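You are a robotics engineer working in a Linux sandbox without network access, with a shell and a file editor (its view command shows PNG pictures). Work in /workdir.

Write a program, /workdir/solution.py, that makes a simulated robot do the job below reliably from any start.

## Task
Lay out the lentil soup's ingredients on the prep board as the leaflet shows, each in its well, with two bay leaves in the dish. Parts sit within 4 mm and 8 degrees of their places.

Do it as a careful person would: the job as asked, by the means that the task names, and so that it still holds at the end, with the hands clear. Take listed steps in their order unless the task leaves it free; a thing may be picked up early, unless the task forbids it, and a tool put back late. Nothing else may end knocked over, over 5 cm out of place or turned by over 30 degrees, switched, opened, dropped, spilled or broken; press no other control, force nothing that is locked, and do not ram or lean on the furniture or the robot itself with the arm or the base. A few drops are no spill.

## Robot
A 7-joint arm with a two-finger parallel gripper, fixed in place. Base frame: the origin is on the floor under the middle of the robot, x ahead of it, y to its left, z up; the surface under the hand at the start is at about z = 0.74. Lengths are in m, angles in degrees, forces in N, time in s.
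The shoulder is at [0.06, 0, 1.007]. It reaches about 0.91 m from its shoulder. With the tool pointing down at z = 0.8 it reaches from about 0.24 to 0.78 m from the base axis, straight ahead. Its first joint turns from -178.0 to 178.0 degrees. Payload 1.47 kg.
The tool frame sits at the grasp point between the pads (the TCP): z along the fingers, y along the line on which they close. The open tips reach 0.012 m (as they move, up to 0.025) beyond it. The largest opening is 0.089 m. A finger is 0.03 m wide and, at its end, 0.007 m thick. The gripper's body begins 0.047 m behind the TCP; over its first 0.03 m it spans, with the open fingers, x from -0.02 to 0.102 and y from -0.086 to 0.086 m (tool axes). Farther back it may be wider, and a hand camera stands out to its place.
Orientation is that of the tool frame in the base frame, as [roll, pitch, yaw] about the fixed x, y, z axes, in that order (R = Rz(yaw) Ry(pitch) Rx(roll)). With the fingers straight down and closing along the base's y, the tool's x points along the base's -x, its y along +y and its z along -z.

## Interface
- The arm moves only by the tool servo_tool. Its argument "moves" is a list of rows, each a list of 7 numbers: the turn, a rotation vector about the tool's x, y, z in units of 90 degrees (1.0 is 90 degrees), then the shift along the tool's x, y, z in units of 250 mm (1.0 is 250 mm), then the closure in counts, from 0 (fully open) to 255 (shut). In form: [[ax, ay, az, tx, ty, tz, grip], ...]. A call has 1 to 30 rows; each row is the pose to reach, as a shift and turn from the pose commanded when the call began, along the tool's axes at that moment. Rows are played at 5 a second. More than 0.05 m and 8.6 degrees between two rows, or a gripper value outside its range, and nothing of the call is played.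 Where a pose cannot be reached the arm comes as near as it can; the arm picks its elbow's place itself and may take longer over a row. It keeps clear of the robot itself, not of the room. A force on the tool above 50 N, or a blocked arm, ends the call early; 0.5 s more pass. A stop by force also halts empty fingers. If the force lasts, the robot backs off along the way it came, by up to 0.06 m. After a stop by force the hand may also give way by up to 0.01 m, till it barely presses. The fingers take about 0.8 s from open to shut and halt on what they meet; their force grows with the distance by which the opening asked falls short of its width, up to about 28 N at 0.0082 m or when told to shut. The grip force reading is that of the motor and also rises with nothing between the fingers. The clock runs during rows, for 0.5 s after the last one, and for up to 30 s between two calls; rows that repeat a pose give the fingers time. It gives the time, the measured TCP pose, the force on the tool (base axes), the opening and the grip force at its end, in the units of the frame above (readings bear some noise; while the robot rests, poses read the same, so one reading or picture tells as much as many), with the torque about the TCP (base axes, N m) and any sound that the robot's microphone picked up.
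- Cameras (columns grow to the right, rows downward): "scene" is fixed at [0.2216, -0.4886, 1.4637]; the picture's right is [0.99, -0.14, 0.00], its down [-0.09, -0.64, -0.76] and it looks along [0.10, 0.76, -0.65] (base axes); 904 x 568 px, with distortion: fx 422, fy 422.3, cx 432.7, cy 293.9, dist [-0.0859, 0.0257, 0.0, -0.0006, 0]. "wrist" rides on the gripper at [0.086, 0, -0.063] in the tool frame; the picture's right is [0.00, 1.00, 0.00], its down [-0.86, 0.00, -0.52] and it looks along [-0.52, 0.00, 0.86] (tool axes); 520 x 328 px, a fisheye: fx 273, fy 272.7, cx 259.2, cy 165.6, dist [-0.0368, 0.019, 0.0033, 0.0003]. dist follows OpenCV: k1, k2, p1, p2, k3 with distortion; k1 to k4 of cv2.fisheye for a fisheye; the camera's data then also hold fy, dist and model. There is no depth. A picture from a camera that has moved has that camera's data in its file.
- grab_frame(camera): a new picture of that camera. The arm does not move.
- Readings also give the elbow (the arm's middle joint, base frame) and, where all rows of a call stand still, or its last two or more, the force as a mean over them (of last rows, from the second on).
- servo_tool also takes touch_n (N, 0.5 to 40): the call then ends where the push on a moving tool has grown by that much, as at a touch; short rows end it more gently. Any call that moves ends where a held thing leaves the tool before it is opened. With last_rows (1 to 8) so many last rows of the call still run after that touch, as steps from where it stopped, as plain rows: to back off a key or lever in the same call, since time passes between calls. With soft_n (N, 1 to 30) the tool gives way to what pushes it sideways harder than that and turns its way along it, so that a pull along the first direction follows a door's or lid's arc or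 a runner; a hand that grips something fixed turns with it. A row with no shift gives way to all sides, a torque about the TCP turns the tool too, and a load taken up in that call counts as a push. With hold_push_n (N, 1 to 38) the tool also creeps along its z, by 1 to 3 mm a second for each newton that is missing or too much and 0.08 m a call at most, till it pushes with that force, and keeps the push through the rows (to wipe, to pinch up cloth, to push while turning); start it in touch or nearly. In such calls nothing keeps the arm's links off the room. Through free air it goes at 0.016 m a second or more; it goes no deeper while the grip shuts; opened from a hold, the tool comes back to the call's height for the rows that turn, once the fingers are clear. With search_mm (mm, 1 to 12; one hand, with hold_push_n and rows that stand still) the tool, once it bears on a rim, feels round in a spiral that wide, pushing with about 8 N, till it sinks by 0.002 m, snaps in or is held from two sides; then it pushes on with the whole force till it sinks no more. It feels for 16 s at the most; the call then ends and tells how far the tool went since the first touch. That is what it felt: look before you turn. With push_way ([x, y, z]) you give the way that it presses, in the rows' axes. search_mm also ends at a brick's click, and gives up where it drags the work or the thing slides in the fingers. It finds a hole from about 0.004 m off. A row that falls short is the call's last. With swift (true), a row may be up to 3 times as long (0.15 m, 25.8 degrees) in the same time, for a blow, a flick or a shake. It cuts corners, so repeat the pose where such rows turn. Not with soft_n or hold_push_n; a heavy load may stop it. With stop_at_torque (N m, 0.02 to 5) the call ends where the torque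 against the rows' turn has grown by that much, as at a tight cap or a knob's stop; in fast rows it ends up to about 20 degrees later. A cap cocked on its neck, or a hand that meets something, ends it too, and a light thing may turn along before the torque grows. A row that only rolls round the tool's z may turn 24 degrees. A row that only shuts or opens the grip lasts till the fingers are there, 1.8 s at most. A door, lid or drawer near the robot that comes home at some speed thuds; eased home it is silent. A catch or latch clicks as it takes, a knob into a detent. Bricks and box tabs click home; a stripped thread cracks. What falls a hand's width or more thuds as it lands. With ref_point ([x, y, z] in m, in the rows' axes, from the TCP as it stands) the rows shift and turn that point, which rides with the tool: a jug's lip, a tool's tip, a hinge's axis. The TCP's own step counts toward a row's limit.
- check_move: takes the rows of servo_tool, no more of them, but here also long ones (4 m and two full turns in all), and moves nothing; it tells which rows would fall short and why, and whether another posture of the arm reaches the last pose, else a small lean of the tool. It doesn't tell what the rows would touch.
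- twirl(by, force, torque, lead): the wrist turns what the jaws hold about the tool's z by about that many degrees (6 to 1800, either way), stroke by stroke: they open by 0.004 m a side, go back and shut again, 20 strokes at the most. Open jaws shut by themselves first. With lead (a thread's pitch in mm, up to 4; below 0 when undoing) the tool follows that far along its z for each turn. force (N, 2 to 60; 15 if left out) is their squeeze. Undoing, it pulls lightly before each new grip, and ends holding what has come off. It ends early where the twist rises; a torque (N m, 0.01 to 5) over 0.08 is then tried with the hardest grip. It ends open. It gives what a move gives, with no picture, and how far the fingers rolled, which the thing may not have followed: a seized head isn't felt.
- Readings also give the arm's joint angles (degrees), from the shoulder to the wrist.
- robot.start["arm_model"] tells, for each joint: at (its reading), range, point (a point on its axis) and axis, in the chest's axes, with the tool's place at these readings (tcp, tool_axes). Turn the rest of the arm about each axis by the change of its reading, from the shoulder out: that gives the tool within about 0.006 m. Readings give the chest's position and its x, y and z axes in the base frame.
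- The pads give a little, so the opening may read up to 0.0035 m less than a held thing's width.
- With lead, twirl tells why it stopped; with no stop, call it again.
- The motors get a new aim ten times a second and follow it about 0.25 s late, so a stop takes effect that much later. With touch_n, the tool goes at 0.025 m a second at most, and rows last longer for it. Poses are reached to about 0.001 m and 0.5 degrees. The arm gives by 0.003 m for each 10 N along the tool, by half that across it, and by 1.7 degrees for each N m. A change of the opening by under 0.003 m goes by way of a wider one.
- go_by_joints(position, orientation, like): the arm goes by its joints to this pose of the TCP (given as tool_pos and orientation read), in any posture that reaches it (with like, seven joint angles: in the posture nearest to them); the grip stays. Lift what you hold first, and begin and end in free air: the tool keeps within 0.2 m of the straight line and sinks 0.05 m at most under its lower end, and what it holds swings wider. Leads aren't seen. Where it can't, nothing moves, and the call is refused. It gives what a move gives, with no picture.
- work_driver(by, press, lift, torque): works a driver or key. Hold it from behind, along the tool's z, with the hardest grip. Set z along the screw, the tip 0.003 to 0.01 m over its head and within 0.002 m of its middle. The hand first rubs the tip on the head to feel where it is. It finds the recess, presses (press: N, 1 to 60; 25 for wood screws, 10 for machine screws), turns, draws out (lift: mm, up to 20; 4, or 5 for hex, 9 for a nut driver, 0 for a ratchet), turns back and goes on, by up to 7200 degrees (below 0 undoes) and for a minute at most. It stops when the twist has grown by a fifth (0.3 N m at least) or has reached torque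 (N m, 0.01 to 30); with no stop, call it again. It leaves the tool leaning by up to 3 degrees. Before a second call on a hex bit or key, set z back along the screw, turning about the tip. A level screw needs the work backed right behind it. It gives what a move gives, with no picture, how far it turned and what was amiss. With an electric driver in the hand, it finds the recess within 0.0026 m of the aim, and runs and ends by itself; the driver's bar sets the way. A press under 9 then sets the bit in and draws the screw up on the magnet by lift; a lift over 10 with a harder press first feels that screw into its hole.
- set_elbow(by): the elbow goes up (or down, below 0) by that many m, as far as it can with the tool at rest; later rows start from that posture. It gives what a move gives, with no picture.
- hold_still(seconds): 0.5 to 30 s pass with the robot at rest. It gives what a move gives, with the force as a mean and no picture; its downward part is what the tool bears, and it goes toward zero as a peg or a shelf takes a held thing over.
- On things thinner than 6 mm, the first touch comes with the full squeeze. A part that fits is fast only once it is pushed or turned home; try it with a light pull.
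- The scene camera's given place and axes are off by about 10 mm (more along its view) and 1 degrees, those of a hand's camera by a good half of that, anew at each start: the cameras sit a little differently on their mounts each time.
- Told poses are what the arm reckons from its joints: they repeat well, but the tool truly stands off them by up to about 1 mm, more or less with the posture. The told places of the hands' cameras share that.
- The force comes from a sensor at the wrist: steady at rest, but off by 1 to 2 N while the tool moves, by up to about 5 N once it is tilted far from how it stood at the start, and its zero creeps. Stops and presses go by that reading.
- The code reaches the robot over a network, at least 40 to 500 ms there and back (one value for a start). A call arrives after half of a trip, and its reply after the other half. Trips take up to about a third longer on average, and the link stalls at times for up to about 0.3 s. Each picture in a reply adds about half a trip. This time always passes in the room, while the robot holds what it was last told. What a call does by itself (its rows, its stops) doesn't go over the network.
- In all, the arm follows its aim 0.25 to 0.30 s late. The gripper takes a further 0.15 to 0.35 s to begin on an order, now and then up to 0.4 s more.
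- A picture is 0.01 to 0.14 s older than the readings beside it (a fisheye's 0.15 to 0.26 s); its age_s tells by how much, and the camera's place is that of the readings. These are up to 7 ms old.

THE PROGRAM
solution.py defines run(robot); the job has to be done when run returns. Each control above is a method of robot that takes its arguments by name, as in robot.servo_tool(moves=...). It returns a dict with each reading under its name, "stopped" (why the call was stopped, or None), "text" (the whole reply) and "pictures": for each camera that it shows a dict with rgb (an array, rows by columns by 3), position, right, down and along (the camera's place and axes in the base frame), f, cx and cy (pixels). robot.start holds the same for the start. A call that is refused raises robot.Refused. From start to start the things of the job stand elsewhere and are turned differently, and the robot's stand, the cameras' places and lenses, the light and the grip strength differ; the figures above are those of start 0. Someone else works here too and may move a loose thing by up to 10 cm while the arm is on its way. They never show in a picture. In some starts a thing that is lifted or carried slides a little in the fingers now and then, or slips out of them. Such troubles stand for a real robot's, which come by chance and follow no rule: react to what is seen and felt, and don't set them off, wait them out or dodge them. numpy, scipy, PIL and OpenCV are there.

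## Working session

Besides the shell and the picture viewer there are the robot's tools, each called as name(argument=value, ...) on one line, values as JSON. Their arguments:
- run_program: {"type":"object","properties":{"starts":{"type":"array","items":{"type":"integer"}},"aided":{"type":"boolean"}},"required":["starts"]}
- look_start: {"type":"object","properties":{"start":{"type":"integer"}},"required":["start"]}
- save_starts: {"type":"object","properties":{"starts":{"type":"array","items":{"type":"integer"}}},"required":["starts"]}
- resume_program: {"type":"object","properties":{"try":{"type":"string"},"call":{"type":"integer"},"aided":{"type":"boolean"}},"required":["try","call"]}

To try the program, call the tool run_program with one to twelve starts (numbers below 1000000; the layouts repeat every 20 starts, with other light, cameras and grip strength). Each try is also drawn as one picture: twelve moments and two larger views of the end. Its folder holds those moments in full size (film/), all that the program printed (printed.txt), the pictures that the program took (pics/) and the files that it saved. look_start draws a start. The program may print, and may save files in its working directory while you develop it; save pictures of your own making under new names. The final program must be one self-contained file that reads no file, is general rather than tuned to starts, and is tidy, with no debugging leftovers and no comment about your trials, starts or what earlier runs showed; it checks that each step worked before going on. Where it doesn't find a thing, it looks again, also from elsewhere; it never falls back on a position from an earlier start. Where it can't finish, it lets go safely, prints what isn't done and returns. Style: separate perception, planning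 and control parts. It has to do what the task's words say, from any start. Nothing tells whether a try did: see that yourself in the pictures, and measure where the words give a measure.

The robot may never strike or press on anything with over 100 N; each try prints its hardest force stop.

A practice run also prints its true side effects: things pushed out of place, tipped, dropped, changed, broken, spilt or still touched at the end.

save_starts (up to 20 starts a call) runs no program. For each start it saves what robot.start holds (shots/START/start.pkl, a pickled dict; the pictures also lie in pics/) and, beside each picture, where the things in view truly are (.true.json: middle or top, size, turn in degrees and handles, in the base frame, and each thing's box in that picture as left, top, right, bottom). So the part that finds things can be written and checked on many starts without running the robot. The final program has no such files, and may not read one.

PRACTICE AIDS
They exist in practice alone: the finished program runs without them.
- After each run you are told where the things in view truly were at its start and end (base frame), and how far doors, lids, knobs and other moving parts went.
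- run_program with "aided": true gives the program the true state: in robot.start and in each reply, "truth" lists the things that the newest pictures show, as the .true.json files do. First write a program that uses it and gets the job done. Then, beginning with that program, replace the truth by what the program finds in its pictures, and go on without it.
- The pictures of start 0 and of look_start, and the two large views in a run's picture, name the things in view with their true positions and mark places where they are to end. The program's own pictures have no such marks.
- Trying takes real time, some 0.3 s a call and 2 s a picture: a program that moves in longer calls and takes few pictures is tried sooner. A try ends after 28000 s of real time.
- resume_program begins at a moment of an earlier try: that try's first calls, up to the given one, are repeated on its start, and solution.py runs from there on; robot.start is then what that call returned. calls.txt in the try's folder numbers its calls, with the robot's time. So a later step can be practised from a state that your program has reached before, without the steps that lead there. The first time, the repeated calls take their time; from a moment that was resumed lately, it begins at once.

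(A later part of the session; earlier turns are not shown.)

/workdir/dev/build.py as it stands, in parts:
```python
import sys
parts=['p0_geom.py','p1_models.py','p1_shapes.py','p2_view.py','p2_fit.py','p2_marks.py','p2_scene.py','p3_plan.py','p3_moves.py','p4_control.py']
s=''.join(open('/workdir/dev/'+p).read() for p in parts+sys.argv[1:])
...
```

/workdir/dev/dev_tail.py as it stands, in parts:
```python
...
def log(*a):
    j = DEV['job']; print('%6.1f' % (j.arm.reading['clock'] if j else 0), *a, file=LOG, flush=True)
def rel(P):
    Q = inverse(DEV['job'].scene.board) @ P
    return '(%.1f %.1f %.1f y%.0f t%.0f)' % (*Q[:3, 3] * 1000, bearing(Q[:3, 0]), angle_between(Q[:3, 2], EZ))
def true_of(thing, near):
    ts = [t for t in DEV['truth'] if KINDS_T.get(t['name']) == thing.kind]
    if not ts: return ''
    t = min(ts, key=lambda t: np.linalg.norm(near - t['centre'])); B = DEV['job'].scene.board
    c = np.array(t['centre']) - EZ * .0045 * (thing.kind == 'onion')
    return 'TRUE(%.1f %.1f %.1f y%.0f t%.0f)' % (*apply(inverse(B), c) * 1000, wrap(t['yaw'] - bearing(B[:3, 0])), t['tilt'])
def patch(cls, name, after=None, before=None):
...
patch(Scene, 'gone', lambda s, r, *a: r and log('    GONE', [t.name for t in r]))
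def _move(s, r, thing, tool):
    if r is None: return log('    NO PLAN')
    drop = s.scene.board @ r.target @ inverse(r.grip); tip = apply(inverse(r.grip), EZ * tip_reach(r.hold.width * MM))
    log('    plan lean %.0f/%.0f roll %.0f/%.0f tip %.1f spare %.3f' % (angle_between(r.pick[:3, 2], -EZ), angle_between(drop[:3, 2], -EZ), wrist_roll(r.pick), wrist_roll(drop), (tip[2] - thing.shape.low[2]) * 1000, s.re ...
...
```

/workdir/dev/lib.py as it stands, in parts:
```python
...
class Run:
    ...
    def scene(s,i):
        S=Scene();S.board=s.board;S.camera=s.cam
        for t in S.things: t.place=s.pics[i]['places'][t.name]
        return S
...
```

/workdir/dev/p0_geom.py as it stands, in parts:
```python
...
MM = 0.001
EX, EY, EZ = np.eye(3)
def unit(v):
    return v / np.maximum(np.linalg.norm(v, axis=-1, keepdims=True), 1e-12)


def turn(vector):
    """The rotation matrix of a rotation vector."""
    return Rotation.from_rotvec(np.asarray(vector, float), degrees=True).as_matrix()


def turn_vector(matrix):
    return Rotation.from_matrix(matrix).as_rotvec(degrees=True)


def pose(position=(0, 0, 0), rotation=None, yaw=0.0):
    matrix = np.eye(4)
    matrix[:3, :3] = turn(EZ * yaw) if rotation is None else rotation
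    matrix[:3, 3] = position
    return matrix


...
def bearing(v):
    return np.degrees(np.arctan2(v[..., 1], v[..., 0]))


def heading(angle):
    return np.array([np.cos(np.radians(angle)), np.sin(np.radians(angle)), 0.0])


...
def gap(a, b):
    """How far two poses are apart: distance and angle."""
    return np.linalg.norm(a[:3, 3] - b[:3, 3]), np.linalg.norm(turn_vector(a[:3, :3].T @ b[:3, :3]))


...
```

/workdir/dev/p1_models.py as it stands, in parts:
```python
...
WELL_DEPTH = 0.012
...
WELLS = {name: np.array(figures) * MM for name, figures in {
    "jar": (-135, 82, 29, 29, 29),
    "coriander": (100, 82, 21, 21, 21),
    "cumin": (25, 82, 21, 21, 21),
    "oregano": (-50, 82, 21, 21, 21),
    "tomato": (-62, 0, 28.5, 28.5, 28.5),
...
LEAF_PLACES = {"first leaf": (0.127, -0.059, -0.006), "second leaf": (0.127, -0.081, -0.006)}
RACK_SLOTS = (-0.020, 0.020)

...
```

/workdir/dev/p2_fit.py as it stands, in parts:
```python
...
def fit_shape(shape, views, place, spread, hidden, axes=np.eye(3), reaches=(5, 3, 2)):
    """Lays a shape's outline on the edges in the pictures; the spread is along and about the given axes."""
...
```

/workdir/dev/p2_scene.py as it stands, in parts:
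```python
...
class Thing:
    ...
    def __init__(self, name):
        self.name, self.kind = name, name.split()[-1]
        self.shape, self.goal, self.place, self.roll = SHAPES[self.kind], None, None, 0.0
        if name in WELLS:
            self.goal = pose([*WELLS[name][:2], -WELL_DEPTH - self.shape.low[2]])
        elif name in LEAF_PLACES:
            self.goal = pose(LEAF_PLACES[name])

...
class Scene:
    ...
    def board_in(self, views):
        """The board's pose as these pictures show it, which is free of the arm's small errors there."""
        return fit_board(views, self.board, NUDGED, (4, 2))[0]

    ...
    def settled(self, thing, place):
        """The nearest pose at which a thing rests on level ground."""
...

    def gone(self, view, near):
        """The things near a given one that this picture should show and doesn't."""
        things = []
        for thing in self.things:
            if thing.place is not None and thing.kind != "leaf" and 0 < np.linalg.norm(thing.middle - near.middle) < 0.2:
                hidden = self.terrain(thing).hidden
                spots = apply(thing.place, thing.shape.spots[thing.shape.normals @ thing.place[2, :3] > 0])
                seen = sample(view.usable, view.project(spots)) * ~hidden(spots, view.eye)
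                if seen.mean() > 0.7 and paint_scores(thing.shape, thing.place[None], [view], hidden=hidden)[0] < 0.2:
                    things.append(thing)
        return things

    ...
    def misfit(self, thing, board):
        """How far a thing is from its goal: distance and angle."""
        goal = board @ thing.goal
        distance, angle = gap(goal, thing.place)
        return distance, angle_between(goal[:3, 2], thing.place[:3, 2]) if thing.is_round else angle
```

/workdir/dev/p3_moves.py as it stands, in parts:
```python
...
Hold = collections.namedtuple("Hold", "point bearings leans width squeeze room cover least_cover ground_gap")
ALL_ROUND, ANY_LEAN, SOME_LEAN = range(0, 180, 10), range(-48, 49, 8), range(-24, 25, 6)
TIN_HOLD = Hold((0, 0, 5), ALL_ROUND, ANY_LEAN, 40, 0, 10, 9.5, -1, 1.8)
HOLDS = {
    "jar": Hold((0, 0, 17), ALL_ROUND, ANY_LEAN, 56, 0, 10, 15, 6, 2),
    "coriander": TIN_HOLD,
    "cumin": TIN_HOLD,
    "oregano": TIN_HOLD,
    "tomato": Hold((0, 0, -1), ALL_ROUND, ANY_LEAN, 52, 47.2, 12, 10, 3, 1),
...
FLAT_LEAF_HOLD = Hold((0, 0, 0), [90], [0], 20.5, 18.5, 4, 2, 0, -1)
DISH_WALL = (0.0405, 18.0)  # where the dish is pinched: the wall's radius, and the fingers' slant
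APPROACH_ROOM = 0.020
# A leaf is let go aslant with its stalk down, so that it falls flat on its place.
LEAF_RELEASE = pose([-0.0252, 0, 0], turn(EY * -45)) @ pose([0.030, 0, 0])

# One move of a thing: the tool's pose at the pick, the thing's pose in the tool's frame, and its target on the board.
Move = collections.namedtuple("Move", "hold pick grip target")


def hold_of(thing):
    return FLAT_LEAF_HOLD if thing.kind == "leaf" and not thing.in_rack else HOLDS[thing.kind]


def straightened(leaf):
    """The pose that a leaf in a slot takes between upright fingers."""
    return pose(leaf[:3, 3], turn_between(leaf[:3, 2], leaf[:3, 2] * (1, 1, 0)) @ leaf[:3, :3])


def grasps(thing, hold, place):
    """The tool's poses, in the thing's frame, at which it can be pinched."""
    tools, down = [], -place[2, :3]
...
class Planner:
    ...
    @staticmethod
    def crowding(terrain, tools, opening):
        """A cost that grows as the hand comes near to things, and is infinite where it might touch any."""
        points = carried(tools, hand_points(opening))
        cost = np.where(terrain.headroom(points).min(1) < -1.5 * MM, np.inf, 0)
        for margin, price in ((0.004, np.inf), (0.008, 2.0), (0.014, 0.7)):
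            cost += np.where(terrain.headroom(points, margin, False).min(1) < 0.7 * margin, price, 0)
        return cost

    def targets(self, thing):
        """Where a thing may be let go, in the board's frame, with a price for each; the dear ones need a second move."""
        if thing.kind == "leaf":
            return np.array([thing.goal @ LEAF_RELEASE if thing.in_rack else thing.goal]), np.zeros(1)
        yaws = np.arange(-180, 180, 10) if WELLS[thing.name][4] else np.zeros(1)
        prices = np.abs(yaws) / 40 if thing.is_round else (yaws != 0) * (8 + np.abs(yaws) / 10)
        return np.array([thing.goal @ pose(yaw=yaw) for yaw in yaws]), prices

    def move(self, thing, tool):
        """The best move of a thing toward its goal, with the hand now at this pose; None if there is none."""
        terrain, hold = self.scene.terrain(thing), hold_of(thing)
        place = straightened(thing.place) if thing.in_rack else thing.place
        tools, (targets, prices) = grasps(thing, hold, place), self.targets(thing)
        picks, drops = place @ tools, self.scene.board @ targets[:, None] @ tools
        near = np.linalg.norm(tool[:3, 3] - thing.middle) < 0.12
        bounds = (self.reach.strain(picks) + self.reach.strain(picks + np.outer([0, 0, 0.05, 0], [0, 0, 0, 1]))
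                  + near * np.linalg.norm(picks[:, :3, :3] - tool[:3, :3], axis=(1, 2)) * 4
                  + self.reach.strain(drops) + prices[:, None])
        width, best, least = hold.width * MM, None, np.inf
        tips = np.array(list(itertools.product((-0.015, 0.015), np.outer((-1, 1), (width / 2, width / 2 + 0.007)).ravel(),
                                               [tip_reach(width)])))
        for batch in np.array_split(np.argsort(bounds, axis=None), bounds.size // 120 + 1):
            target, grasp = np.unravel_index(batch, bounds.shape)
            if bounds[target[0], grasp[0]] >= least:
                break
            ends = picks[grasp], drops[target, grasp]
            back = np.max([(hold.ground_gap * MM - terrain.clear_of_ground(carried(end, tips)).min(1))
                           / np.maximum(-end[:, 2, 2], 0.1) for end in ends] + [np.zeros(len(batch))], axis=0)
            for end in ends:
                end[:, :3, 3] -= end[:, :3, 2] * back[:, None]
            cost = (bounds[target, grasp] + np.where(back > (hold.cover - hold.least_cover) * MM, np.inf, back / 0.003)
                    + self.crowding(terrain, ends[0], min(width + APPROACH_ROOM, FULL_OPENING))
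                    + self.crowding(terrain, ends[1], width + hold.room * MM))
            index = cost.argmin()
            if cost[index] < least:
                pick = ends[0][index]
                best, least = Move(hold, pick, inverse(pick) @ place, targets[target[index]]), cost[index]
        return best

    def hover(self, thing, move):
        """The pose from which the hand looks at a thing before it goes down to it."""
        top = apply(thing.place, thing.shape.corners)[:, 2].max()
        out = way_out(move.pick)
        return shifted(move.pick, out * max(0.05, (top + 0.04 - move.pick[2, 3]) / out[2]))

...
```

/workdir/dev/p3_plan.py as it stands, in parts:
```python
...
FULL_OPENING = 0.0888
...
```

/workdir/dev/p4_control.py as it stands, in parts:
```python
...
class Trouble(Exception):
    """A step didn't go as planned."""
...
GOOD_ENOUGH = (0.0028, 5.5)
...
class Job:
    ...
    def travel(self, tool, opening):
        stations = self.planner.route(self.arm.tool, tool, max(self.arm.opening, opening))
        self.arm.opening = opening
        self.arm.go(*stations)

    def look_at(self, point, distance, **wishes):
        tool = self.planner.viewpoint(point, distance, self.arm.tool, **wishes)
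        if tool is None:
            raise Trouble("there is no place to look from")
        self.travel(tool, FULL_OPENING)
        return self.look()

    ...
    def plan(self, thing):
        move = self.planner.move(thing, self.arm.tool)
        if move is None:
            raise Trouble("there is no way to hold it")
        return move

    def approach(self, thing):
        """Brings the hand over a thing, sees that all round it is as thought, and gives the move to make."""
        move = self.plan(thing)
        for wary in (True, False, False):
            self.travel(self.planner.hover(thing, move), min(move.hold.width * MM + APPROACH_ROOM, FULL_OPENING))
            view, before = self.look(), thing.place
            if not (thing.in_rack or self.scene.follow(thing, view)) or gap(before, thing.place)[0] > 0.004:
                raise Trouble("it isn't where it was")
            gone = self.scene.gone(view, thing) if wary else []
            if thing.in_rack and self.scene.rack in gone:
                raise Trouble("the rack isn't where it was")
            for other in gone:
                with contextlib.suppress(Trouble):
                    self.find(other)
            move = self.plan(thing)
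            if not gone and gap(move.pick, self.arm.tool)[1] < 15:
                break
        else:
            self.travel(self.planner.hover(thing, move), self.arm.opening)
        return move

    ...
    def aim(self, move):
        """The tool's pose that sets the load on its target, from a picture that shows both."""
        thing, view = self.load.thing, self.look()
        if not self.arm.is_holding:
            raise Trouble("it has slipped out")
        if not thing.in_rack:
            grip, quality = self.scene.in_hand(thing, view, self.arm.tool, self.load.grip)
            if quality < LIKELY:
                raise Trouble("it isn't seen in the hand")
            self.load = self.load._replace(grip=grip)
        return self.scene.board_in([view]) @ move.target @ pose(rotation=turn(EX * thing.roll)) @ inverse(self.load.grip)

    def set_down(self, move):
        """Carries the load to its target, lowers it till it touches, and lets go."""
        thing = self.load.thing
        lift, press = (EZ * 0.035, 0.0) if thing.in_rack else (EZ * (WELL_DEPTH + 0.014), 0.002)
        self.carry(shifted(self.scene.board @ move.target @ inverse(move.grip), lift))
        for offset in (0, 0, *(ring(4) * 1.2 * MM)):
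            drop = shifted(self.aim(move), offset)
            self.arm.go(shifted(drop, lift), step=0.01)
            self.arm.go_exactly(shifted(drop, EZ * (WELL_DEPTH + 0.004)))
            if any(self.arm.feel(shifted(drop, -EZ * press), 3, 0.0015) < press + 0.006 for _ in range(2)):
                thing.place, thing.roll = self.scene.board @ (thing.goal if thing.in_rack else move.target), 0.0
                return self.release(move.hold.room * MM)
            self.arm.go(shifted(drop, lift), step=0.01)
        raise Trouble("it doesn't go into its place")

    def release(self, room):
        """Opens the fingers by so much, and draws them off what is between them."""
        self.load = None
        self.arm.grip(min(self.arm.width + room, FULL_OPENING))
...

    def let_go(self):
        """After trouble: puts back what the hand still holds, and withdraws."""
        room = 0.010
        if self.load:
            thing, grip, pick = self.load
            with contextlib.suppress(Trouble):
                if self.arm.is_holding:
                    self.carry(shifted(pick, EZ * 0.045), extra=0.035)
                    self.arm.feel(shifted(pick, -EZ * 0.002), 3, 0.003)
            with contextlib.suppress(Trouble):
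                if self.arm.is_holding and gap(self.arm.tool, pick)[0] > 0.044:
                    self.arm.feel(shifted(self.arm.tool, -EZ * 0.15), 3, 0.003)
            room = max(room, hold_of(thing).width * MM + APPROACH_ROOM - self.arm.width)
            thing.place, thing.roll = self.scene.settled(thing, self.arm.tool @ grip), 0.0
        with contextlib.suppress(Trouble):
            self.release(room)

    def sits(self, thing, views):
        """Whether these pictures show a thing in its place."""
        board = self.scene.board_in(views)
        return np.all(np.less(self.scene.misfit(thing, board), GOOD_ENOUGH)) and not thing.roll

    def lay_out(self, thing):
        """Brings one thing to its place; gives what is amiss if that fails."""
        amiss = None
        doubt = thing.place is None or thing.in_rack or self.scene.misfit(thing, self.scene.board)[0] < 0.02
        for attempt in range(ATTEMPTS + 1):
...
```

```bash
cd /workdir/dev && mkdir -p old2 && cp p*.py old2/ && python3 - <<'E'
def sub(f,a,b,n=1):
    s=open(f).read(); assert s.count(a)>=1,(f,a); open(f,'w').write(s.replace(a,b) if n==0 else s.replace(a,b,n))
sub('p2_scene.py','''            self.goal = pose([*WELLS[name][:2], -WELL_DEPTH - self.shape.low[2]])
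''','''            self.goal = pose([*WELLS[name][:2], -WELL_DEPTH - self.shape.low[2]] + EY * TO_WALL * (name == "sausage"))
''')
sub('p1_models.py','''RACK_SLOTS =''','''TO_WALL = 0.0018  # the sausage rolls easily toward its outer side, so that side is laid by the well's wall
RACK_SLOTS =''')
sub('p2_scene.py','''    def gone(self''','''    def measure_roll(self, thing, views):
        """Notes if the sausage has rolled, from the bend of its upper outline in low pictures from both sides."""
        def lower_half(points, _):
            return points[..., 2] < thing.middle[2] + 0.004

        place, axes = thing.place, thing.place[:3, :3]
        for _ in range(2):
            place = fit_shape(thing.shape, views, place, (0.003, 0.003, 0.003, 20, 0.5, 3), lower_half, axes, (3, 2)).place
        roll = turn_vector(self.board[:3, :3].T @ place[:3, :3])[0]
        thing.place = self.settled(thing, place)
        thing.roll = np.clip(roll, -11, 11) if abs(roll) > 7 else 0.0

    def gone(self''')
sub('p4_control.py','turn(EX * thing.roll)','turn(EX * -thing.roll)')
sub('p4_control.py','''        board = self.scene.board_in(views)
        return np.all(np.less(self.scene.misfit(thing, board), GOOD_ENOUGH)) and not thing.roll
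''','''        board = self.scene.board_in(views)
        if thing.kind == "sausage" and self.scene.misfit(thing, board)[0] < GOOD_ENOUGH[0]:
            spins = bearing(board[:3, 1]) + np.arange(-30, 31, 15)
            self.scene.measure_roll(thing, [self.look_at(thing.middle, 0.19, spins=spins + side, leans=[-24], without=thing)
                                            for side in (0, 180)])
        return np.all(np.less(self.scene.misfit(thing, board), GOOD_ENOUGH)) and not thing.roll
''')
# planning
sub('p3_moves.py','range(-48, 49, 8)','range(-56, 57, 8)')
sub('p3_moves.py','''def hold_of(thing):
    return FLAT_LEAF_HOLD if thing.kind == "leaf" and not thing.in_rack else HOLDS[thing.kind]
''','''def hold_of(thing):
    """How a thing is held as it lies now; a potato that has rolled is pinched along the axis of that roll."""
    hold = HOLDS[thing.kind]
    if thing.kind == "leaf" and not thing.in_rack:
        return FLAT_LEAF_HOLD
    if thing.kind == "potato" and thing.tilt > 15:
        across = bearing(thing.place[2, :3]) + 90
        width = np.ptp(thing.shape.spots @ heading(across)) / MM
        return hold._replace(bearings=across + np.array([-10, 0, 10]), width=width, squeeze=width - 4.5)
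    return hold
''')
sub('p3_moves.py','''        return np.array([thing.goal @ pose(yaw=yaw) for yaw in yaws]), prices
''','''        targets = [thing.goal @ pose(yaw=yaw) for yaw in yaws]
        for left in (40, 70, 90) if thing.shape.dots and thing.tilt > 60 else ():
            rotation = turn(unit(np.cross(thing.place[:3, 2], EZ)) * (thing.tilt - left)) @ thing.place[:3, :3]
            middle = [*thing.goal[:2, 3], -WELL_DEPTH - np.min(thing.shape.spots @ rotation[2])]
            targets += [pose(middle, turn(EZ * yaw) @ rotation) for yaw in yaws]
            prices = np.r_[prices, np.full(len(yaws), 30 + left / 3)]
        return np.array(targets), prices
''')
sub('p3_moves.py','''APPROACH_ROOM = 0.020
''','''APPROACH_ROOMS = (0.020, 0.008)  # how much wider than a thing the fingers come down; the second where it is tight
''')
sub('p3_moves.py','''# One move of a thing: the tool's pose at the pick, the thing's pose in the tool's frame, and its target on the board.
Move = collections.namedtuple("Move", "hold pick grip target")''','''# One move of a thing: the opening and the tool's pose at the pick, the thing's pose in the tool's frame, and its
# target on the board.
Move = collections.namedtuple("Move", "hold opening pick grip target")''')
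sub('p3_moves.py','def move(self, thing, tool):','def move(self, thing, tool, room):')
sub('p3_moves.py','''        width, best, least = hold.width * MM, None, np.inf
''','''        width, best, least = hold.width * MM, None, np.inf
        opening = min(width + room, FULL_OPENING)
''')
sub('p3_moves.py','min(width + APPROACH_ROOM, FULL_OPENING))','opening)')
sub('p3_moves.py','ends[1], width + hold.room * MM))','ends[1], width + min(hold.room * MM, room)))')
sub('p3_moves.py','Move(hold, pick,','Move(hold, opening, pick,')
sub('p4_control.py','''        move = self.planner.move(thing, self.arm.tool)
        if move is None:
            raise Trouble("there is no way to hold it")
        return move
''','''        for room in APPROACH_ROOMS:
            move = self.planner.move(thing, self.arm.tool, room)
            if move:
                return move
        raise Trouble("there is no way to hold it")
''')
sub('p4_control.py','min(move.hold.width * MM + APPROACH_ROOM, FULL_OPENING))','move.opening)')
sub('p4_control.py','''            if not gone and gap(move.pick, self.arm.tool)[1] < 15:''','''            if not gone and gap(move.pick, self.arm.tool)[1] < 15 and move.opening == self.arm.opening:''')
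sub('p4_control.py','self.travel(self.planner.hover(thing, move), self.arm.opening)','self.travel(self.planner.hover(thing, move), move.opening)')
sub('p4_control.py','self.release(move.hold.room * MM)','self.release(min(move.hold.room * MM, move.opening - move.hold.width * MM))')
sub('p4_control.py','+ APPROACH_ROOM -','+ APPROACH_ROOMS[0] -')
sub('dev_tail.py','def _move(s, r, thing, tool):','def _move(s, r, thing, tool, room):')
s=open('dev_tail.py').read()+'''patch(Scene, 'measure_roll', lambda s, r, thing, views: log('    roll', thing.roll, rel(thing.place), true_of(thing, thing.middle)))
'''
open('dev_tail.py','w').write(s)
E
python3 build.py dev_tail.py; cat t7.py
```

```text
1751 lines
from lib import *
st=load('../shots/0/start.pkl');S=Scene();R=Reach(st);P=Planner(S,R);S.board=B=pose([.528,.222,.772],yaw=-45)
init={'sausage':(-395,-70,86),'squash':(-270,110,8),'first potato':(-326,-111,70),'second potato':(-245,-87,105),'onion':(-390,100,0),'tomato':(-295,5,0),'jar':(255,110,0),'oregano':(395,30,0),'cumin':(245,15,0),'coriander':(345,115,0),'dish':(262,-100,0),'paprika':(320,25,0),'rack':(385,-115.7,0)}
for t in S.things:
    if t.name in init: u,v,y=init[t.name];t.place=B@pose([u*MM,v*MM,-.02-t.shape.low[2]],yaw=y)
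    else: t.place=B@pose([.37 if 'first' in t.name else .41,-.1155,.015],turn(EY*-78))
tool=viewing_pose(B[:3,3],.28,45,31)
if __name__=='__main__':
  for t in S.parts:
    for rep in range(3):
        t0=time.time();m=P.move(t,tool);t1=time.time()
        if m is None: print(t.name,'none');break
        drop=B@m.target@inverse(m.grip);tip=apply(inverse(m.grip),EZ*tip_reach(m.hold.width*MM))
        h=P.hover(t,m);r0=P.route(tool,h,.07);r=np.array(P.route(m.pick,shifted(drop,EZ*.024),m.hold.width*MM,Load(t,m.grip)));t2=time.time()
        foot=apply(inverse(B),(r@m.grip)[:,:3,3])*1000;foot[:,2]+=t.shape.low[2]*1000
        print(t.name,'%.1f %.1fs lean %.0f/%.0f roll %.0f/%.0f tip %.1f spare %.3f yaw %.0f hover %.0f'%(t1-t0,t2-t1,angle_between(m.pick[:3,2],-EZ),angle_between(drop[:3,2],-EZ),wrist_roll(m.pick),wrist_roll(drop),(tip[2]-t.shape.low[2])*1000,R.spare(m.pick),bearing(m.target[:3,0]),gap(h,m.pick)[0]*1000),'foot',foot[::4,2].round().astype(int),'v',foot[::8,1].round().astype(int))
        t.place=B@(t.goal if t.kind=='leaf' else m.target);tool=shifted(drop,EZ*.06)
        v1=P.viewpoint(t.middle,.17,tool,without=t);e1=apply(v1,CAMERA_PLACE);v2=P.viewpoint(t.middle,.17,v1,away_from=[e1-t.middle],without=t);print('     views roll',wrist_roll(v1).round(),wrist_roll(v2).round(),np.linalg.norm(e1-t.middle).round(2),'%.1fs'%(time.time()-t2));tool=v2
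        if S.misfit(t,B)[1]<5:break
```

run_program(starts=[22,27,28,29,32,33,34,35,36,37,38,39], aided=true)

```text
start 22: the program ran to its end; ended at 842 s after 304 calls; force stops 0; side effects: none; picture: runs/016_start22/film.png
truly, at the start (base frame, m): prep board middle [0.539, 0.221, 0.762], turned -44.0 degrees; sausage link middle [0.207, 0.446, 0.766], turned 42.0 degrees; squash quarter middle [0.422, 0.488, 0.772], turned -36.0 degrees; baby potato middle [0.227, 0.368, 0.772], turned 26.0 degrees; baby potato middle [0.302, 0.329, 0.772], turned 61.0 degrees; pearl onion middle [0.329, 0.564, 0.778], turned -24.0 degrees; salad tomato middle [0.331, 0.43, 0.774], turned -44.0 degrees; lentil jar middle [0.799, 0.122, 0.795], turned -44.0 degrees; oregano tin middle [0.843, -0.033, 0.771], turned -44.0 degrees; cumin tin middle [0.725, 0.061, 0.771], turned -44.0 degrees; coriander tin middle [0.867, 0.063, 0.771], turned -44.0 degrees; herb dish middle [0.657, -0.034, 0.766], turned -44.0 degrees; fresh bay leaf middle [0.724, -0.12, 0.787], turned -49.0 degrees; fresh bay leaf middle [0.752, -0.148, 0.787], turned -49.0 degrees; slate board middle [0.539, 0.221, 0.759], turned -44.0 degrees
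truly, at the end (base frame, m): prep board middle [0.539, 0.221, 0.762], turned -44.0 degrees; sausage link middle [0.413, 0.233, 0.774], turned -44.0 degrees; squash quarter middle [0.5, 0.143, 0.78], turned -46.0 degrees; baby potato middle [0.549, 0.219, 0.78], turned -44.0 degrees; baby potato middle [0.606, 0.178, 0.78], turned -44.0 degrees; pearl onion middle [0.443, 0.314, 0.786], turned -25.0 degrees; salad tomato middle [0.494, 0.264, 0.782], turned -44.0 degrees; lentil jar middle [0.5, 0.373, 0.803], turned -45.0 degrees; oregano tin middle [0.56, 0.314, 0.779], turned -45.0 degrees; cumin tin middle [0.614, 0.263, 0.779], turned -45.0 degrees; coriander tin middle [0.668, 0.21, 0.779], turned -44.0 degrees; herb dish middle [0.581, 0.082, 0.774], turned -44.0 degrees; fresh bay leaf middle [0.589, 0.091, 0.766], turned -43.0 degrees; fresh bay leaf middle [0.574, 0.075, 0.766], turned -47.0 degrees; slate board middle [0.539, 0.221, 0.759], turned -44.0 degrees; recipe leaflet middle [0.757, 0.436, 0.873], turned -45.0 degrees
All parts are in their places.

start 27: the program ran to its end; ended at 699 s after 296 calls; force stops 0; side effects: none; picture: runs/016_start27/film.png
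truly, at the start (base frame, m): prep board middle [0.536, 0.229, 0.762], turned -45.0 degrees; sausage link middle [0.206, 0.456, 0.766], turned 41.0 degrees; squash quarter middle [0.421, 0.496, 0.772], turned -37.0 degrees; baby potato middle [0.226, 0.378, 0.772], turned 25.0 degrees; baby potato middle [0.3, 0.339, 0.772], turned 60.0 degrees; pearl onion middle [0.328, 0.573, 0.778], turned -25.0 degrees; salad tomato middle [0.33, 0.439, 0.774], turned -45.0 degrees; lentil jar middle [0.795, 0.128, 0.795], turned -45.0 degrees; oregano tin middle [0.839, -0.027, 0.771], turned -45.0 degrees; cumin tin middle [0.722, 0.067, 0.771], turned -45.0 degrees; coriander tin middle [0.863, 0.069, 0.771], turned -45.0 degrees; herb dish middle [0.653, -0.026, 0.766], turned -45.0 degrees; fresh bay leaf middle [0.719, -0.113, 0.787], turned -50.0 degrees; fresh bay leaf middle [0.748, -0.141, 0.787], turned -49.0 degrees; slate board middle [0.536, 0.229, 0.759], turned -45.0 degrees
truly, at the end (base frame, m): prep board middle [0.537, 0.228, 0.762], turned -45.0 degrees; sausage link middle [0.41, 0.241, 0.774], turned -44.0 degrees; squash quarter middle [0.499, 0.152, 0.78], turned -44.0 degrees; baby potato middle [0.547, 0.227, 0.78], turned -44.0 degrees; baby potato middle [0.603, 0.185, 0.78], turned -45.0 degrees; pearl onion middle [0.442, 0.324, 0.786], turned -25.0 degrees; salad tomato middle [0.494, 0.273, 0.782], turned -44.0 degrees; lentil jar middle [0.498, 0.382, 0.803], turned -46.0 degrees; oregano tin middle [0.558, 0.322, 0.779], turned -43.0 degrees; cumin tin middle [0.612, 0.269, 0.779], turned -41.0 degrees; coriander tin middle [0.666, 0.217, 0.779], turned -45.0 degrees; herb dish middle [0.578, 0.089, 0.774], turned -43.0 degrees;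 fresh bay leaf middle [0.585, 0.097, 0.766], turned -46.0 degrees; fresh bay leaf middle [0.572, 0.081, 0.766], turned -41.0 degrees; slate board middle [0.536, 0.229, 0.759], turned -45.0 degrees; recipe leaflet middle [0.746, 0.441, 0.873], turned -44.0 degrees
All parts are in their places.

start 28: the program ran to its end; ended at 1198 s after 566 calls; force stops 0; side effects: none; picture: runs/016_start28/film.png
truly, at the start (base frame, m): prep board middle [0.528, 0.222, 0.762], turned -45.0 degrees; sausage link middle [0.199, 0.452, 0.766], turned 41.0 degrees; squash quarter middle [0.415, 0.491, 0.772], turned -37.0 degrees; baby potato middle [0.219, 0.374, 0.772], turned 25.0 degrees; baby potato middle [0.293, 0.334, 0.772], turned 60.0 degrees; pearl onion middle [0.323, 0.568, 0.778], turned -25.0 degrees; salad tomato middle [0.323, 0.434, 0.774], turned -45.0 degrees; lentil jar middle [0.786, 0.119, 0.795], turned -45.0 degrees; oregano tin middle [0.829, -0.036, 0.771], turned -45.0 degrees; cumin tin middle [0.712, 0.059, 0.771], turned -45.0 degrees; coriander tin middle [0.853, 0.059, 0.771], turned -45.0 degrees; herb dish middle [0.643, -0.034, 0.766], turned -45.0 degrees; fresh bay leaf middle [0.708, -0.121, 0.787], turned -50.0 degrees; fresh bay leaf middle [0.736, -0.15, 0.787], turned -50.0 degrees
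truly, at the end (base frame, m): prep board middle [0.528, 0.222, 0.762], turned -45.0 degrees; sausage link middle [0.404, 0.233, 0.774], turned -50.0 degrees; squash quarter middle [0.488, 0.145, 0.78], turned -45.0 degrees; baby potato middle [0.537, 0.221, 0.78], turned -44.0 degrees; baby potato middle [0.595, 0.179, 0.78], turned -44.0 degrees; pearl onion middle [0.433, 0.317, 0.786], turned -25.0 degrees; salad tomato middle [0.485, 0.267, 0.782], turned -50.0 degrees; lentil jar middle [0.49, 0.376, 0.803], turned -51.0 degrees; oregano tin middle [0.55, 0.315, 0.779], turned -45.0 degrees; cumin tin middle [0.603, 0.262, 0.779], turned -49.0 degrees; coriander tin middle [0.657, 0.209, 0.779], turned -46.0 degrees; herb dish middle [0.568, 0.083, 0.774], turned -44.0 degrees; fresh bay leaf middle [0.573, 0.094, 0.766], turned -44.0 degrees; fresh bay leaf middle [0.53, 0.364, 0.774], turned 102.0 degrees; slate board middle [0.528, 0.222, 0.759], turned -45.0 degrees; recipe leaflet middle [0.759, 0.409, 0.873], turned -46.0 degrees
Not done: first leaf: it doesn't sit right; second leaf: it doesn't sit right

start 29: the program ran to its end; ended at 747 s after 327 calls; force stops 0; side effects: none; picture: runs/016_start29/film.png
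truly, at the start (base frame, m): prep board middle [0.528, 0.222, 0.762], turned -45.0 degrees; sausage link middle [0.199, 0.452, 0.766], turned 41.0 degrees; squash quarter middle [0.415, 0.491, 0.772], turned -37.0 degrees; baby potato middle [0.219, 0.374, 0.772], turned 25.0 degrees; baby potato middle [0.293, 0.334, 0.772], turned 60.0 degrees; pearl onion middle [0.323, 0.568, 0.778], turned -25.0 degrees; salad tomato middle [0.323, 0.434, 0.774], turned -45.0 degrees; lentil jar middle [0.786, 0.119, 0.795], turned -45.0 degrees; oregano tin middle [0.829, -0.036, 0.771], turned -45.0 degrees; cumin tin middle [0.712, 0.059, 0.771], turned -45.0 degrees; coriander tin middle [0.853, 0.059, 0.771], turned -45.0 degrees; herb dish middle [0.643, -0.034, 0.766], turned -45.0 degrees; fresh bay leaf middle [0.708, -0.121, 0.787], turned -50.0 degrees; fresh bay leaf middle [0.736, -0.15, 0.787], turned -50.0 degrees; slate board middle [0.528, 0.222, 0.759], turned -45.0 degrees; paprika tin middle [0.772, 0.013, 0.771], turned -45.0 degrees
truly, at the end (base frame, m): prep board middle [0.528, 0.222, 0.762], turned -45.0 degrees; sausage link middle [0.402, 0.235, 0.774], turned -45.0 degrees; squash quarter middle [0.49, 0.144, 0.78], turned -43.0 degrees; baby potato middle [0.536, 0.219, 0.78], turned -44.0 degrees; baby potato middle [0.593, 0.178, 0.78], turned -45.0 degrees; pearl onion middle [0.433, 0.318, 0.786], turned -25.0 degrees; salad tomato middle [0.484, 0.266, 0.782], turned -45.0 degrees; lentil jar middle [0.49, 0.376, 0.803], turned -45.0 degrees; oregano tin middle [0.552, 0.315, 0.779], turned -43.0 degrees; cumin tin middle [0.605, 0.261, 0.779], turned -46.0 degrees; coriander tin middle [0.657, 0.209, 0.779], turned -44.0 degrees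; herb dish middle [0.568, 0.082, 0.774], turned -44.0 degrees; fresh bay leaf middle [0.576, 0.091, 0.766], turned -47.0 degrees; fresh bay leaf middle [0.56, 0.077, 0.766], turned -40.0 degrees; slate board middle [0.528, 0.222, 0.759], turned -45.0 degrees; recipe leaflet middle [0.732, 0.451, 0.873], turned -43.0 degrees
All parts are in their places.

start 32: the program ran to its end; ended at 886 s after 406 calls; force stops 0; side effects: none; picture: runs/016_start32/film.png
truly, at the start (base frame, m): prep board middle [0.528, 0.222, 0.762], turned -45.0 degrees; sausage link middle [0.199, 0.452, 0.766], turned 41.0 degrees; squash quarter middle [0.415, 0.491, 0.772], turned -37.0 degrees; baby potato middle [0.219, 0.374, 0.772], turned 25.0 degrees; baby potato middle [0.293, 0.334, 0.772], turned 60.0 degrees; pearl onion middle [0.323, 0.568, 0.778], turned -25.0 degrees; salad tomato middle [0.323, 0.434, 0.774], turned -45.0 degrees; lentil jar middle [0.786, 0.119, 0.795], turned -45.0 degrees; oregano tin middle [0.829, -0.036, 0.771], turned -45.0 degrees; cumin tin middle [0.712, 0.059, 0.771], turned -45.0 degrees; coriander tin middle [0.853, 0.059, 0.771], turned -45.0 degrees; herb dish middle [0.643, -0.034, 0.766], turned -45.0 degrees; fresh bay leaf middle [0.708, -0.121, 0.787], turned -50.0 degrees; fresh bay leaf middle [0.736, -0.15, 0.787], turned -50.0 degrees; paprika tin middle [0.772, 0.013, 0.771], turned -45.0 degrees
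truly, at the end (base frame, m): prep board middle [0.528, 0.222, 0.762], turned -45.0 degrees; sausage link middle [0.402, 0.236, 0.774], turned -45.0 degrees; squash quarter middle [0.488, 0.145, 0.78], turned -45.0 degrees; baby potato middle [0.539, 0.219, 0.78], turned -44.0 degrees; baby potato middle [0.594, 0.178, 0.78], turned -44.0 degrees; pearl onion middle [0.433, 0.317, 0.786], turned -25.0 degrees; salad tomato middle [0.484, 0.265, 0.782], turned -46.0 degrees; lentil jar middle [0.49, 0.375, 0.803], turned -45.0 degrees; oregano tin middle [0.551, 0.316, 0.779], turned -44.0 degrees; cumin tin middle [0.604, 0.262, 0.779], turned -45.0 degrees; coriander tin middle [0.657, 0.209, 0.779], turned -45.0 degrees; herb dish middle [0.569, 0.082, 0.774], turned -43.0 degrees; fresh bay leaf middle [0.575, 0.09, 0.766], turned -46.0 degrees; fresh bay leaf middle [0.562, 0.075, 0.766], turned -35.0 degrees; slate board middle [0.528, 0.222, 0.759], turned -45.0 degrees; recipe leaflet middle [0.747, 0.44, 0.873], turned -48.0 degrees
Not done: second leaf: it doesn't sit right

start 33: the program ran to its end; ended at 948 s after 427 calls; force stops 0; side effects: none; picture: runs/016_start33/film.png
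truly, at the start (base frame, m): prep board middle [0.528, 0.222, 0.762], turned -45.0 degrees; sausage link middle [0.199, 0.452, 0.766], turned 41.0 degrees; squash quarter middle [0.415, 0.491, 0.772], turned -37.0 degrees; baby potato middle [0.219, 0.374, 0.772], turned 25.0 degrees; baby potato middle [0.293, 0.334, 0.772], turned 60.0 degrees; pearl onion middle [0.323, 0.568, 0.778], turned -25.0 degrees; salad tomato middle [0.323, 0.434, 0.774], turned -45.0 degrees; lentil jar middle [0.786, 0.119, 0.795], turned -45.0 degrees; oregano tin middle [0.829, -0.036, 0.771], turned -45.0 degrees; cumin tin middle [0.712, 0.059, 0.771], turned -45.0 degrees; coriander tin middle [0.853, 0.059, 0.771], turned -45.0 degrees; herb dish middle [0.643, -0.034, 0.766], turned -45.0 degrees; fresh bay leaf middle [0.708, -0.121, 0.787], turned -50.0 degrees; fresh bay leaf middle [0.736, -0.15, 0.787], turned -50.0 degrees; slate board middle [0.528, 0.222, 0.759], turned -45.0 degrees
truly, at the end (base frame, m): prep board middle [0.528, 0.222, 0.762], turned -45.0 degrees; sausage link middle [0.402, 0.236, 0.774], turned -44.0 degrees; squash quarter middle [0.488, 0.146, 0.78], turned -41.0 degrees; baby potato middle [0.539, 0.22, 0.78], turned -44.0 degrees; baby potato middle [0.596, 0.178, 0.78], turned -46.0 degrees; pearl onion middle [0.432, 0.318, 0.786], turned -25.0 degrees; salad tomato middle [0.485, 0.266, 0.782], turned -45.0 degrees; lentil jar middle [0.491, 0.375, 0.803], turned -44.0 degrees; oregano tin middle [0.551, 0.316, 0.779], turned -45.0 degrees; cumin tin middle [0.604, 0.262, 0.779], turned -47.0 degrees; coriander tin middle [0.657, 0.209, 0.779], turned -45.0 degrees; herb dish middle [0.568, 0.082, 0.774], turned -45.0 degrees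; fresh bay leaf middle [0.578, 0.091, 0.766], turned -39.0 degrees; fresh bay leaf middle [0.56, 0.075, 0.766], turned -41.0 degrees; slate board middle [0.528, 0.222, 0.759], turned -45.0 degrees; recipe leaflet middle [0.721, 0.465, 0.873], turned -48.0 degrees
Not done: first leaf: it doesn't sit right

start 34: the program ran to its end; ended at 3376 s after 1241 calls; force stops 0; side effects: none; picture: runs/016_start34/film.png
truly, at the start (base frame, m): prep board middle [0.528, 0.222, 0.762], turned -45.0 degrees; sausage link middle [0.199, 0.452, 0.766], turned 41.0 degrees; squash quarter middle [0.415, 0.491, 0.772], turned -37.0 degrees; baby potato middle [0.219, 0.374, 0.772], turned 25.0 degrees; baby potato middle [0.293, 0.334, 0.772], turned 60.0 degrees; pearl onion middle [0.323, 0.568, 0.778], turned -25.0 degrees; salad tomato middle [0.323, 0.434, 0.774], turned -45.0 degrees; lentil jar middle [0.786, 0.119, 0.795], turned -45.0 degrees; oregano tin middle [0.829, -0.036, 0.771], turned -45.0 degrees; cumin tin middle [0.712, 0.059, 0.771], turned -45.0 degrees; coriander tin middle [0.853, 0.059, 0.771], turned -45.0 degrees; herb dish middle [0.643, -0.034, 0.766], turned -45.0 degrees; fresh bay leaf middle [0.708, -0.121, 0.787], turned -50.0 degrees; fresh bay leaf middle [0.736, -0.15, 0.787], turned -50.0 degrees; slate board middle [0.528, 0.222, 0.759], turned -45.0 degrees
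truly, at the end (base frame, m): prep board middle [0.528, 0.222, 0.762], turned -45.0 degrees; sausage link middle [0.402, 0.235, 0.774], turned -45.0 degrees; squash quarter middle [0.489, 0.145, 0.78], turned -43.0 degrees; baby potato middle [0.538, 0.22, 0.78], turned -45.0 degrees; baby potato middle [0.595, 0.179, 0.78], turned -44.0 degrees; pearl onion middle [0.433, 0.318, 0.786], turned -25.0 degrees; salad tomato middle [0.485, 0.266, 0.782], turned -45.0 degrees; lentil jar middle [0.491, 0.375, 0.803], turned -44.0 degrees; oregano tin middle [0.55, 0.316, 0.779], turned -45.0 degrees; cumin tin middle [0.604, 0.262, 0.779], turned -46.0 degrees; coriander tin middle [0.657, 0.21, 0.779], turned -44.0 degrees; herb dish middle [0.568, 0.082, 0.774], turned -44.0 degrees; fresh bay leaf middle [0.576, 0.092, 0.766], turned -50.0 degrees; fresh bay leaf middle [0.56, 0.075, 0.766], turned -42.0 degrees; slate board middle [0.528, 0.222, 0.759], turned -45.0 degrees; recipe leaflet middle [0.75, 0.431, 0.873], turned -43.0 degrees
All parts are in their places.

start 35: the program ran to its end; ended at 941 s after 431 calls; force stops 0; side effects: none; picture: runs/016_start35/film.png
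truly, at the start (base frame, m): prep board middle [0.543, 0.224, 0.762], turned -45.0 degrees; sausage link middle [0.213, 0.454, 0.766], turned 41.0 degrees; squash quarter middle [0.429, 0.493, 0.772], turned -37.0 degrees; baby potato middle [0.233, 0.376, 0.772], turned 25.0 degrees; baby potato middle [0.307, 0.336, 0.772], turned 60.0 degrees; pearl onion middle [0.337, 0.57, 0.778], turned -25.0 degrees; salad tomato middle [0.337, 0.436, 0.774], turned -45.0 degrees; lentil jar middle [0.801, 0.122, 0.795], turned -45.0 degrees; oregano tin middle [0.844, -0.033, 0.771], turned -45.0 degrees; cumin tin middle [0.727, 0.062, 0.771], turned -45.0 degrees; coriander tin middle [0.868, 0.062, 0.771], turned -45.0 degrees; herb dish middle [0.658, -0.032, 0.766], turned -45.0 degrees; fresh bay leaf middle [0.723, -0.118, 0.787], turned -50.0 degrees; fresh bay leaf middle [0.751, -0.147, 0.787], turned -49.0 degrees; slate board middle [0.543, 0.224, 0.759], turned -45.0 degrees
truly, at the end (base frame, m): prep board middle [0.543, 0.224, 0.762], turned -45.0 degrees; sausage link middle [0.417, 0.238, 0.774], turned -45.0 degrees; squash quarter middle [0.504, 0.148, 0.78], turned -44.0 degrees; baby potato middle [0.553, 0.223, 0.78], turned -44.0 degrees; baby potato middle [0.609, 0.181, 0.78], turned -45.0 degrees; pearl onion middle [0.447, 0.319, 0.786], turned -25.0 degrees; salad tomato middle [0.499, 0.268, 0.782], turned -44.0 degrees; lentil jar middle [0.505, 0.378, 0.803], turned -45.0 degrees; oregano tin middle [0.564, 0.318, 0.779], turned -45.0 degrees; cumin tin middle [0.618, 0.265, 0.779], turned -46.0 degrees; coriander tin middle [0.671, 0.211, 0.779], turned -45.0 degrees; herb dish middle [0.583, 0.085, 0.774], turned -45.0 degrees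; fresh bay leaf middle [0.59, 0.093, 0.766], turned -34.0 degrees; fresh bay leaf middle [0.575, 0.078, 0.766], turned -44.0 degrees; slate board middle [0.543, 0.224, 0.759], turned -45.0 degrees; recipe leaflet middle [0.743, 0.437, 0.873], turned -45.0 degrees
Not done: first leaf: it doesn't sit right

start 36: the program ran to its end; ended at 958 s after 445 calls; force stops 0; side effects: none; picture: runs/016_start36/film.png
truly, at the start (base frame, m): prep board middle [0.528, 0.222, 0.762], turned -45.0 degrees; sausage link middle [0.199, 0.452, 0.766], turned 41.0 degrees; squash quarter middle [0.415, 0.491, 0.772], turned -37.0 degrees; baby potato middle [0.219, 0.374, 0.772], turned 25.0 degrees; baby potato middle [0.293, 0.334, 0.772], turned 60.0 degrees; pearl onion middle [0.323, 0.568, 0.778], turned -25.0 degrees; salad tomato middle [0.323, 0.434, 0.774], turned -45.0 degrees; lentil jar middle [0.786, 0.119, 0.795], turned -45.0 degrees; oregano tin middle [0.829, -0.036, 0.771], turned -45.0 degrees; cumin tin middle [0.712, 0.059, 0.771], turned -45.0 degrees; coriander tin middle [0.853, 0.059, 0.771], turned -45.0 degrees; herb dish middle [0.643, -0.034, 0.766], turned -45.0 degrees; fresh bay leaf middle [0.708, -0.121, 0.787], turned -50.0 degrees; fresh bay leaf middle [0.736, -0.15, 0.787], turned -50.0 degrees; slate board middle [0.528, 0.222, 0.759], turned -45.0 degrees
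truly, at the end (base frame, m): prep board middle [0.528, 0.222, 0.762], turned -45.0 degrees; sausage link middle [0.402, 0.235, 0.774], turned -45.0 degrees; squash quarter middle [0.49, 0.144, 0.78], turned -45.0 degrees; baby potato middle [0.538, 0.221, 0.78], turned -50.0 degrees; baby potato middle [0.594, 0.179, 0.78], turned -45.0 degrees; pearl onion middle [0.433, 0.318, 0.786], turned -25.0 degrees; salad tomato middle [0.484, 0.267, 0.782], turned -45.0 degrees; lentil jar middle [0.491, 0.375, 0.803], turned -45.0 degrees; oregano tin middle [0.551, 0.316, 0.779], turned -45.0 degrees; cumin tin middle [0.604, 0.261, 0.779], turned -44.0 degrees; coriander tin middle [0.657, 0.21, 0.779], turned -45.0 degrees; herb dish middle [0.569, 0.082, 0.774], turned -45.0 degrees; fresh bay leaf middle [0.575, 0.092, 0.766], turned -46.0 degrees; fresh bay leaf middle [0.559, 0.074, 0.766], turned -35.0 degrees; slate board middle [0.528, 0.222, 0.759], turned -45.0 degrees; recipe leaflet middle [0.751, 0.444, 0.873], turned -44.0 degrees
Not done: second leaf: it doesn't sit right

start 37: the program ran to its end; ended at 1019 s after 446 calls; force stops 0; side effects: none; picture: runs/016_start37/film.png
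truly, at the start (base frame, m): prep board middle [0.528, 0.222, 0.762], turned -45.0 degrees; sausage link middle [0.199, 0.452, 0.766], turned 41.0 degrees; squash quarter middle [0.415, 0.491, 0.772], turned -37.0 degrees; baby potato middle [0.219, 0.374, 0.772], turned 25.0 degrees; baby potato middle [0.293, 0.334, 0.772], turned 60.0 degrees; pearl onion middle [0.323, 0.568, 0.778], turned -25.0 degrees; salad tomato middle [0.323, 0.434, 0.774], turned -45.0 degrees; lentil jar middle [0.786, 0.119, 0.795], turned -45.0 degrees; oregano tin middle [0.829, -0.036, 0.771], turned -45.0 degrees; cumin tin middle [0.712, 0.059, 0.771], turned -45.0 degrees; coriander tin middle [0.853, 0.059, 0.771], turned -45.0 degrees; herb dish middle [0.643, -0.034, 0.766], turned -45.0 degrees; fresh bay leaf middle [0.708, -0.121, 0.787], turned -50.0 degrees; fresh bay leaf middle [0.736, -0.15, 0.787], turned -50.0 degrees; slate board middle [0.528, 0.222, 0.759], turned -45.0 degrees
truly, at the end (base frame, m): prep board middle [0.528, 0.222, 0.762], turned -45.0 degrees; sausage link middle [0.401, 0.235, 0.774], turned -45.0 degrees; squash quarter middle [0.491, 0.144, 0.78], turned -46.0 degrees; baby potato middle [0.538, 0.22, 0.78], turned -45.0 degrees; baby potato middle [0.592, 0.186, 0.783], turned -113.0 degrees; pearl onion middle [0.434, 0.317, 0.786], turned -25.0 degrees; salad tomato middle [0.485, 0.266, 0.782], turned -45.0 degrees; lentil jar middle [0.491, 0.375, 0.803], turned -44.0 degrees; oregano tin middle [0.551, 0.315, 0.779], turned -45.0 degrees; cumin tin middle [0.604, 0.262, 0.779], turned -46.0 degrees; coriander tin middle [0.657, 0.209, 0.779], turned -45.0 degrees; herb dish middle [0.568, 0.082, 0.774], turned -45.0 degrees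; fresh bay leaf middle [0.576, 0.089, 0.766], turned -46.0 degrees; fresh bay leaf middle [0.561, 0.074, 0.766], turned -42.0 degrees; slate board middle [0.528, 0.222, 0.759], turned -45.0 degrees; recipe leaflet middle [0.776, 0.399, 0.873], turned -43.0 degrees
Not done: second potato: it doesn't sit right

start 38: the program ran to its end; ended at 1501 s after 587 calls; force stops 0; side effects: prep leaf on the floor; picture: runs/016_start38/film.png
truly, at the start (base frame, m): prep board middle [0.528, 0.222, 0.762], turned -45.0 degrees; sausage link middle [0.199, 0.452, 0.766], turned 41.0 degrees; squash quarter middle [0.415, 0.491, 0.772], turned -37.0 degrees; baby potato middle [0.219, 0.374, 0.772], turned 25.0 degrees; baby potato middle [0.293, 0.334, 0.772], turned 60.0 degrees; pearl onion middle [0.323, 0.568, 0.778], turned -25.0 degrees; salad tomato middle [0.323, 0.434, 0.774], turned -45.0 degrees; lentil jar middle [0.786, 0.119, 0.795], turned -45.0 degrees; oregano tin middle [0.829, -0.036, 0.771], turned -45.0 degrees; cumin tin middle [0.712, 0.059, 0.771], turned -45.0 degrees; coriander tin middle [0.853, 0.059, 0.771], turned -45.0 degrees; herb dish middle [0.643, -0.034, 0.766], turned -45.0 degrees; fresh bay leaf middle [0.708, -0.121, 0.787], turned -50.0 degrees; fresh bay leaf middle [0.736, -0.15, 0.787], turned -50.0 degrees; slate board middle [0.528, 0.222, 0.759], turned -45.0 degrees; paprika tin middle [0.772, 0.013, 0.771], turned -45.0 degrees
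truly, at the end (base frame, m): prep board middle [0.528, 0.222, 0.762], turned -45.0 degrees; sausage link middle [0.402, 0.234, 0.774], turned -50.0 degrees; squash quarter middle [0.49, 0.145, 0.78], turned -46.0 degrees; baby potato middle [0.538, 0.221, 0.78], turned -45.0 degrees; baby potato middle [0.595, 0.178, 0.78], turned -45.0 degrees; pearl onion middle [0.433, 0.317, 0.786], turned -25.0 degrees; salad tomato middle [0.485, 0.266, 0.782], turned -45.0 degrees; lentil jar middle [0.49, 0.376, 0.803], turned -45.0 degrees; oregano tin middle [0.551, 0.316, 0.779], turned -45.0 degrees; cumin tin middle [0.604, 0.263, 0.779], turned -45.0 degrees; coriander tin middle [0.657, 0.209, 0.779], turned -48.0 degrees; herb dish middle [0.568, 0.082, 0.774], turned -44.0 degrees; fresh bay leaf middle [0.576, 0.091, 0.766], turned -45.0 degrees; slate board middle [0.528, 0.222, 0.759], turned -45.0 degrees; recipe leaflet middle [0.76, 0.418, 0.873], turned -46.0 degrees; paprika tin middle [0.772, 0.013, 0.771], turned -45.0 degrees
Not done: second leaf: it doesn't sit right

start 39: the program ran to its end; ended at 821 s after 348 calls; force stops 0; side effects: none; picture: runs/016_start39/film.png
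truly, at the start (base frame, m): prep board middle [0.528, 0.222, 0.762], turned -45.0 degrees; sausage link middle [0.199, 0.452, 0.766], turned 41.0 degrees; squash quarter middle [0.415, 0.491, 0.772], turned -37.0 degrees; baby potato middle [0.219, 0.374, 0.772], turned 25.0 degrees; baby potato middle [0.293, 0.334, 0.772], turned 60.0 degrees; pearl onion middle [0.323, 0.568, 0.778], turned -25.0 degrees; salad tomato middle [0.323, 0.434, 0.774], turned -45.0 degrees; lentil jar middle [0.786, 0.119, 0.795], turned -45.0 degrees; oregano tin middle [0.829, -0.036, 0.771], turned -45.0 degrees; cumin tin middle [0.712, 0.059, 0.771], turned -45.0 degrees; coriander tin middle [0.853, 0.059, 0.771], turned -45.0 degrees; herb dish middle [0.643, -0.034, 0.766], turned -45.0 degrees; fresh bay leaf middle [0.708, -0.121, 0.787], turned -50.0 degrees; fresh bay leaf middle [0.736, -0.15, 0.787], turned -50.0 degrees; slate board middle [0.528, 0.222, 0.759], turned -45.0 degrees; paprika tin middle [0.772, 0.013, 0.771], turned -45.0 degrees
truly, at the end (base frame, m): prep board middle [0.528, 0.222, 0.762], turned -45.0 degrees; sausage link middle [0.402, 0.235, 0.774], turned -45.0 degrees; squash quarter middle [0.488, 0.145, 0.78], turned -46.0 degrees; baby potato middle [0.537, 0.22, 0.78], turned -46.0 degrees; baby potato middle [0.595, 0.177, 0.78], turned -39.0 degrees; pearl onion middle [0.433, 0.317, 0.786], turned -25.0 degrees; salad tomato middle [0.485, 0.265, 0.782], turned -44.0 degrees; lentil jar middle [0.49, 0.375, 0.803], turned -44.0 degrees; oregano tin middle [0.55, 0.316, 0.779], turned -45.0 degrees; cumin tin middle [0.604, 0.262, 0.779], turned -46.0 degrees; coriander tin middle [0.657, 0.209, 0.779], turned -45.0 degrees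; herb dish middle [0.568, 0.082, 0.774], turned -45.0 degrees; fresh bay leaf middle [0.576, 0.09, 0.766], turned -46.0 degrees; fresh bay leaf middle [0.56, 0.074, 0.766], turned -47.0 degrees; slate board middle [0.528, 0.222, 0.759], turned -45.0 degrees; recipe leaflet middle [0.744, 0.446, 0.873], turned -45.0 degrees
All parts are in their places.
```

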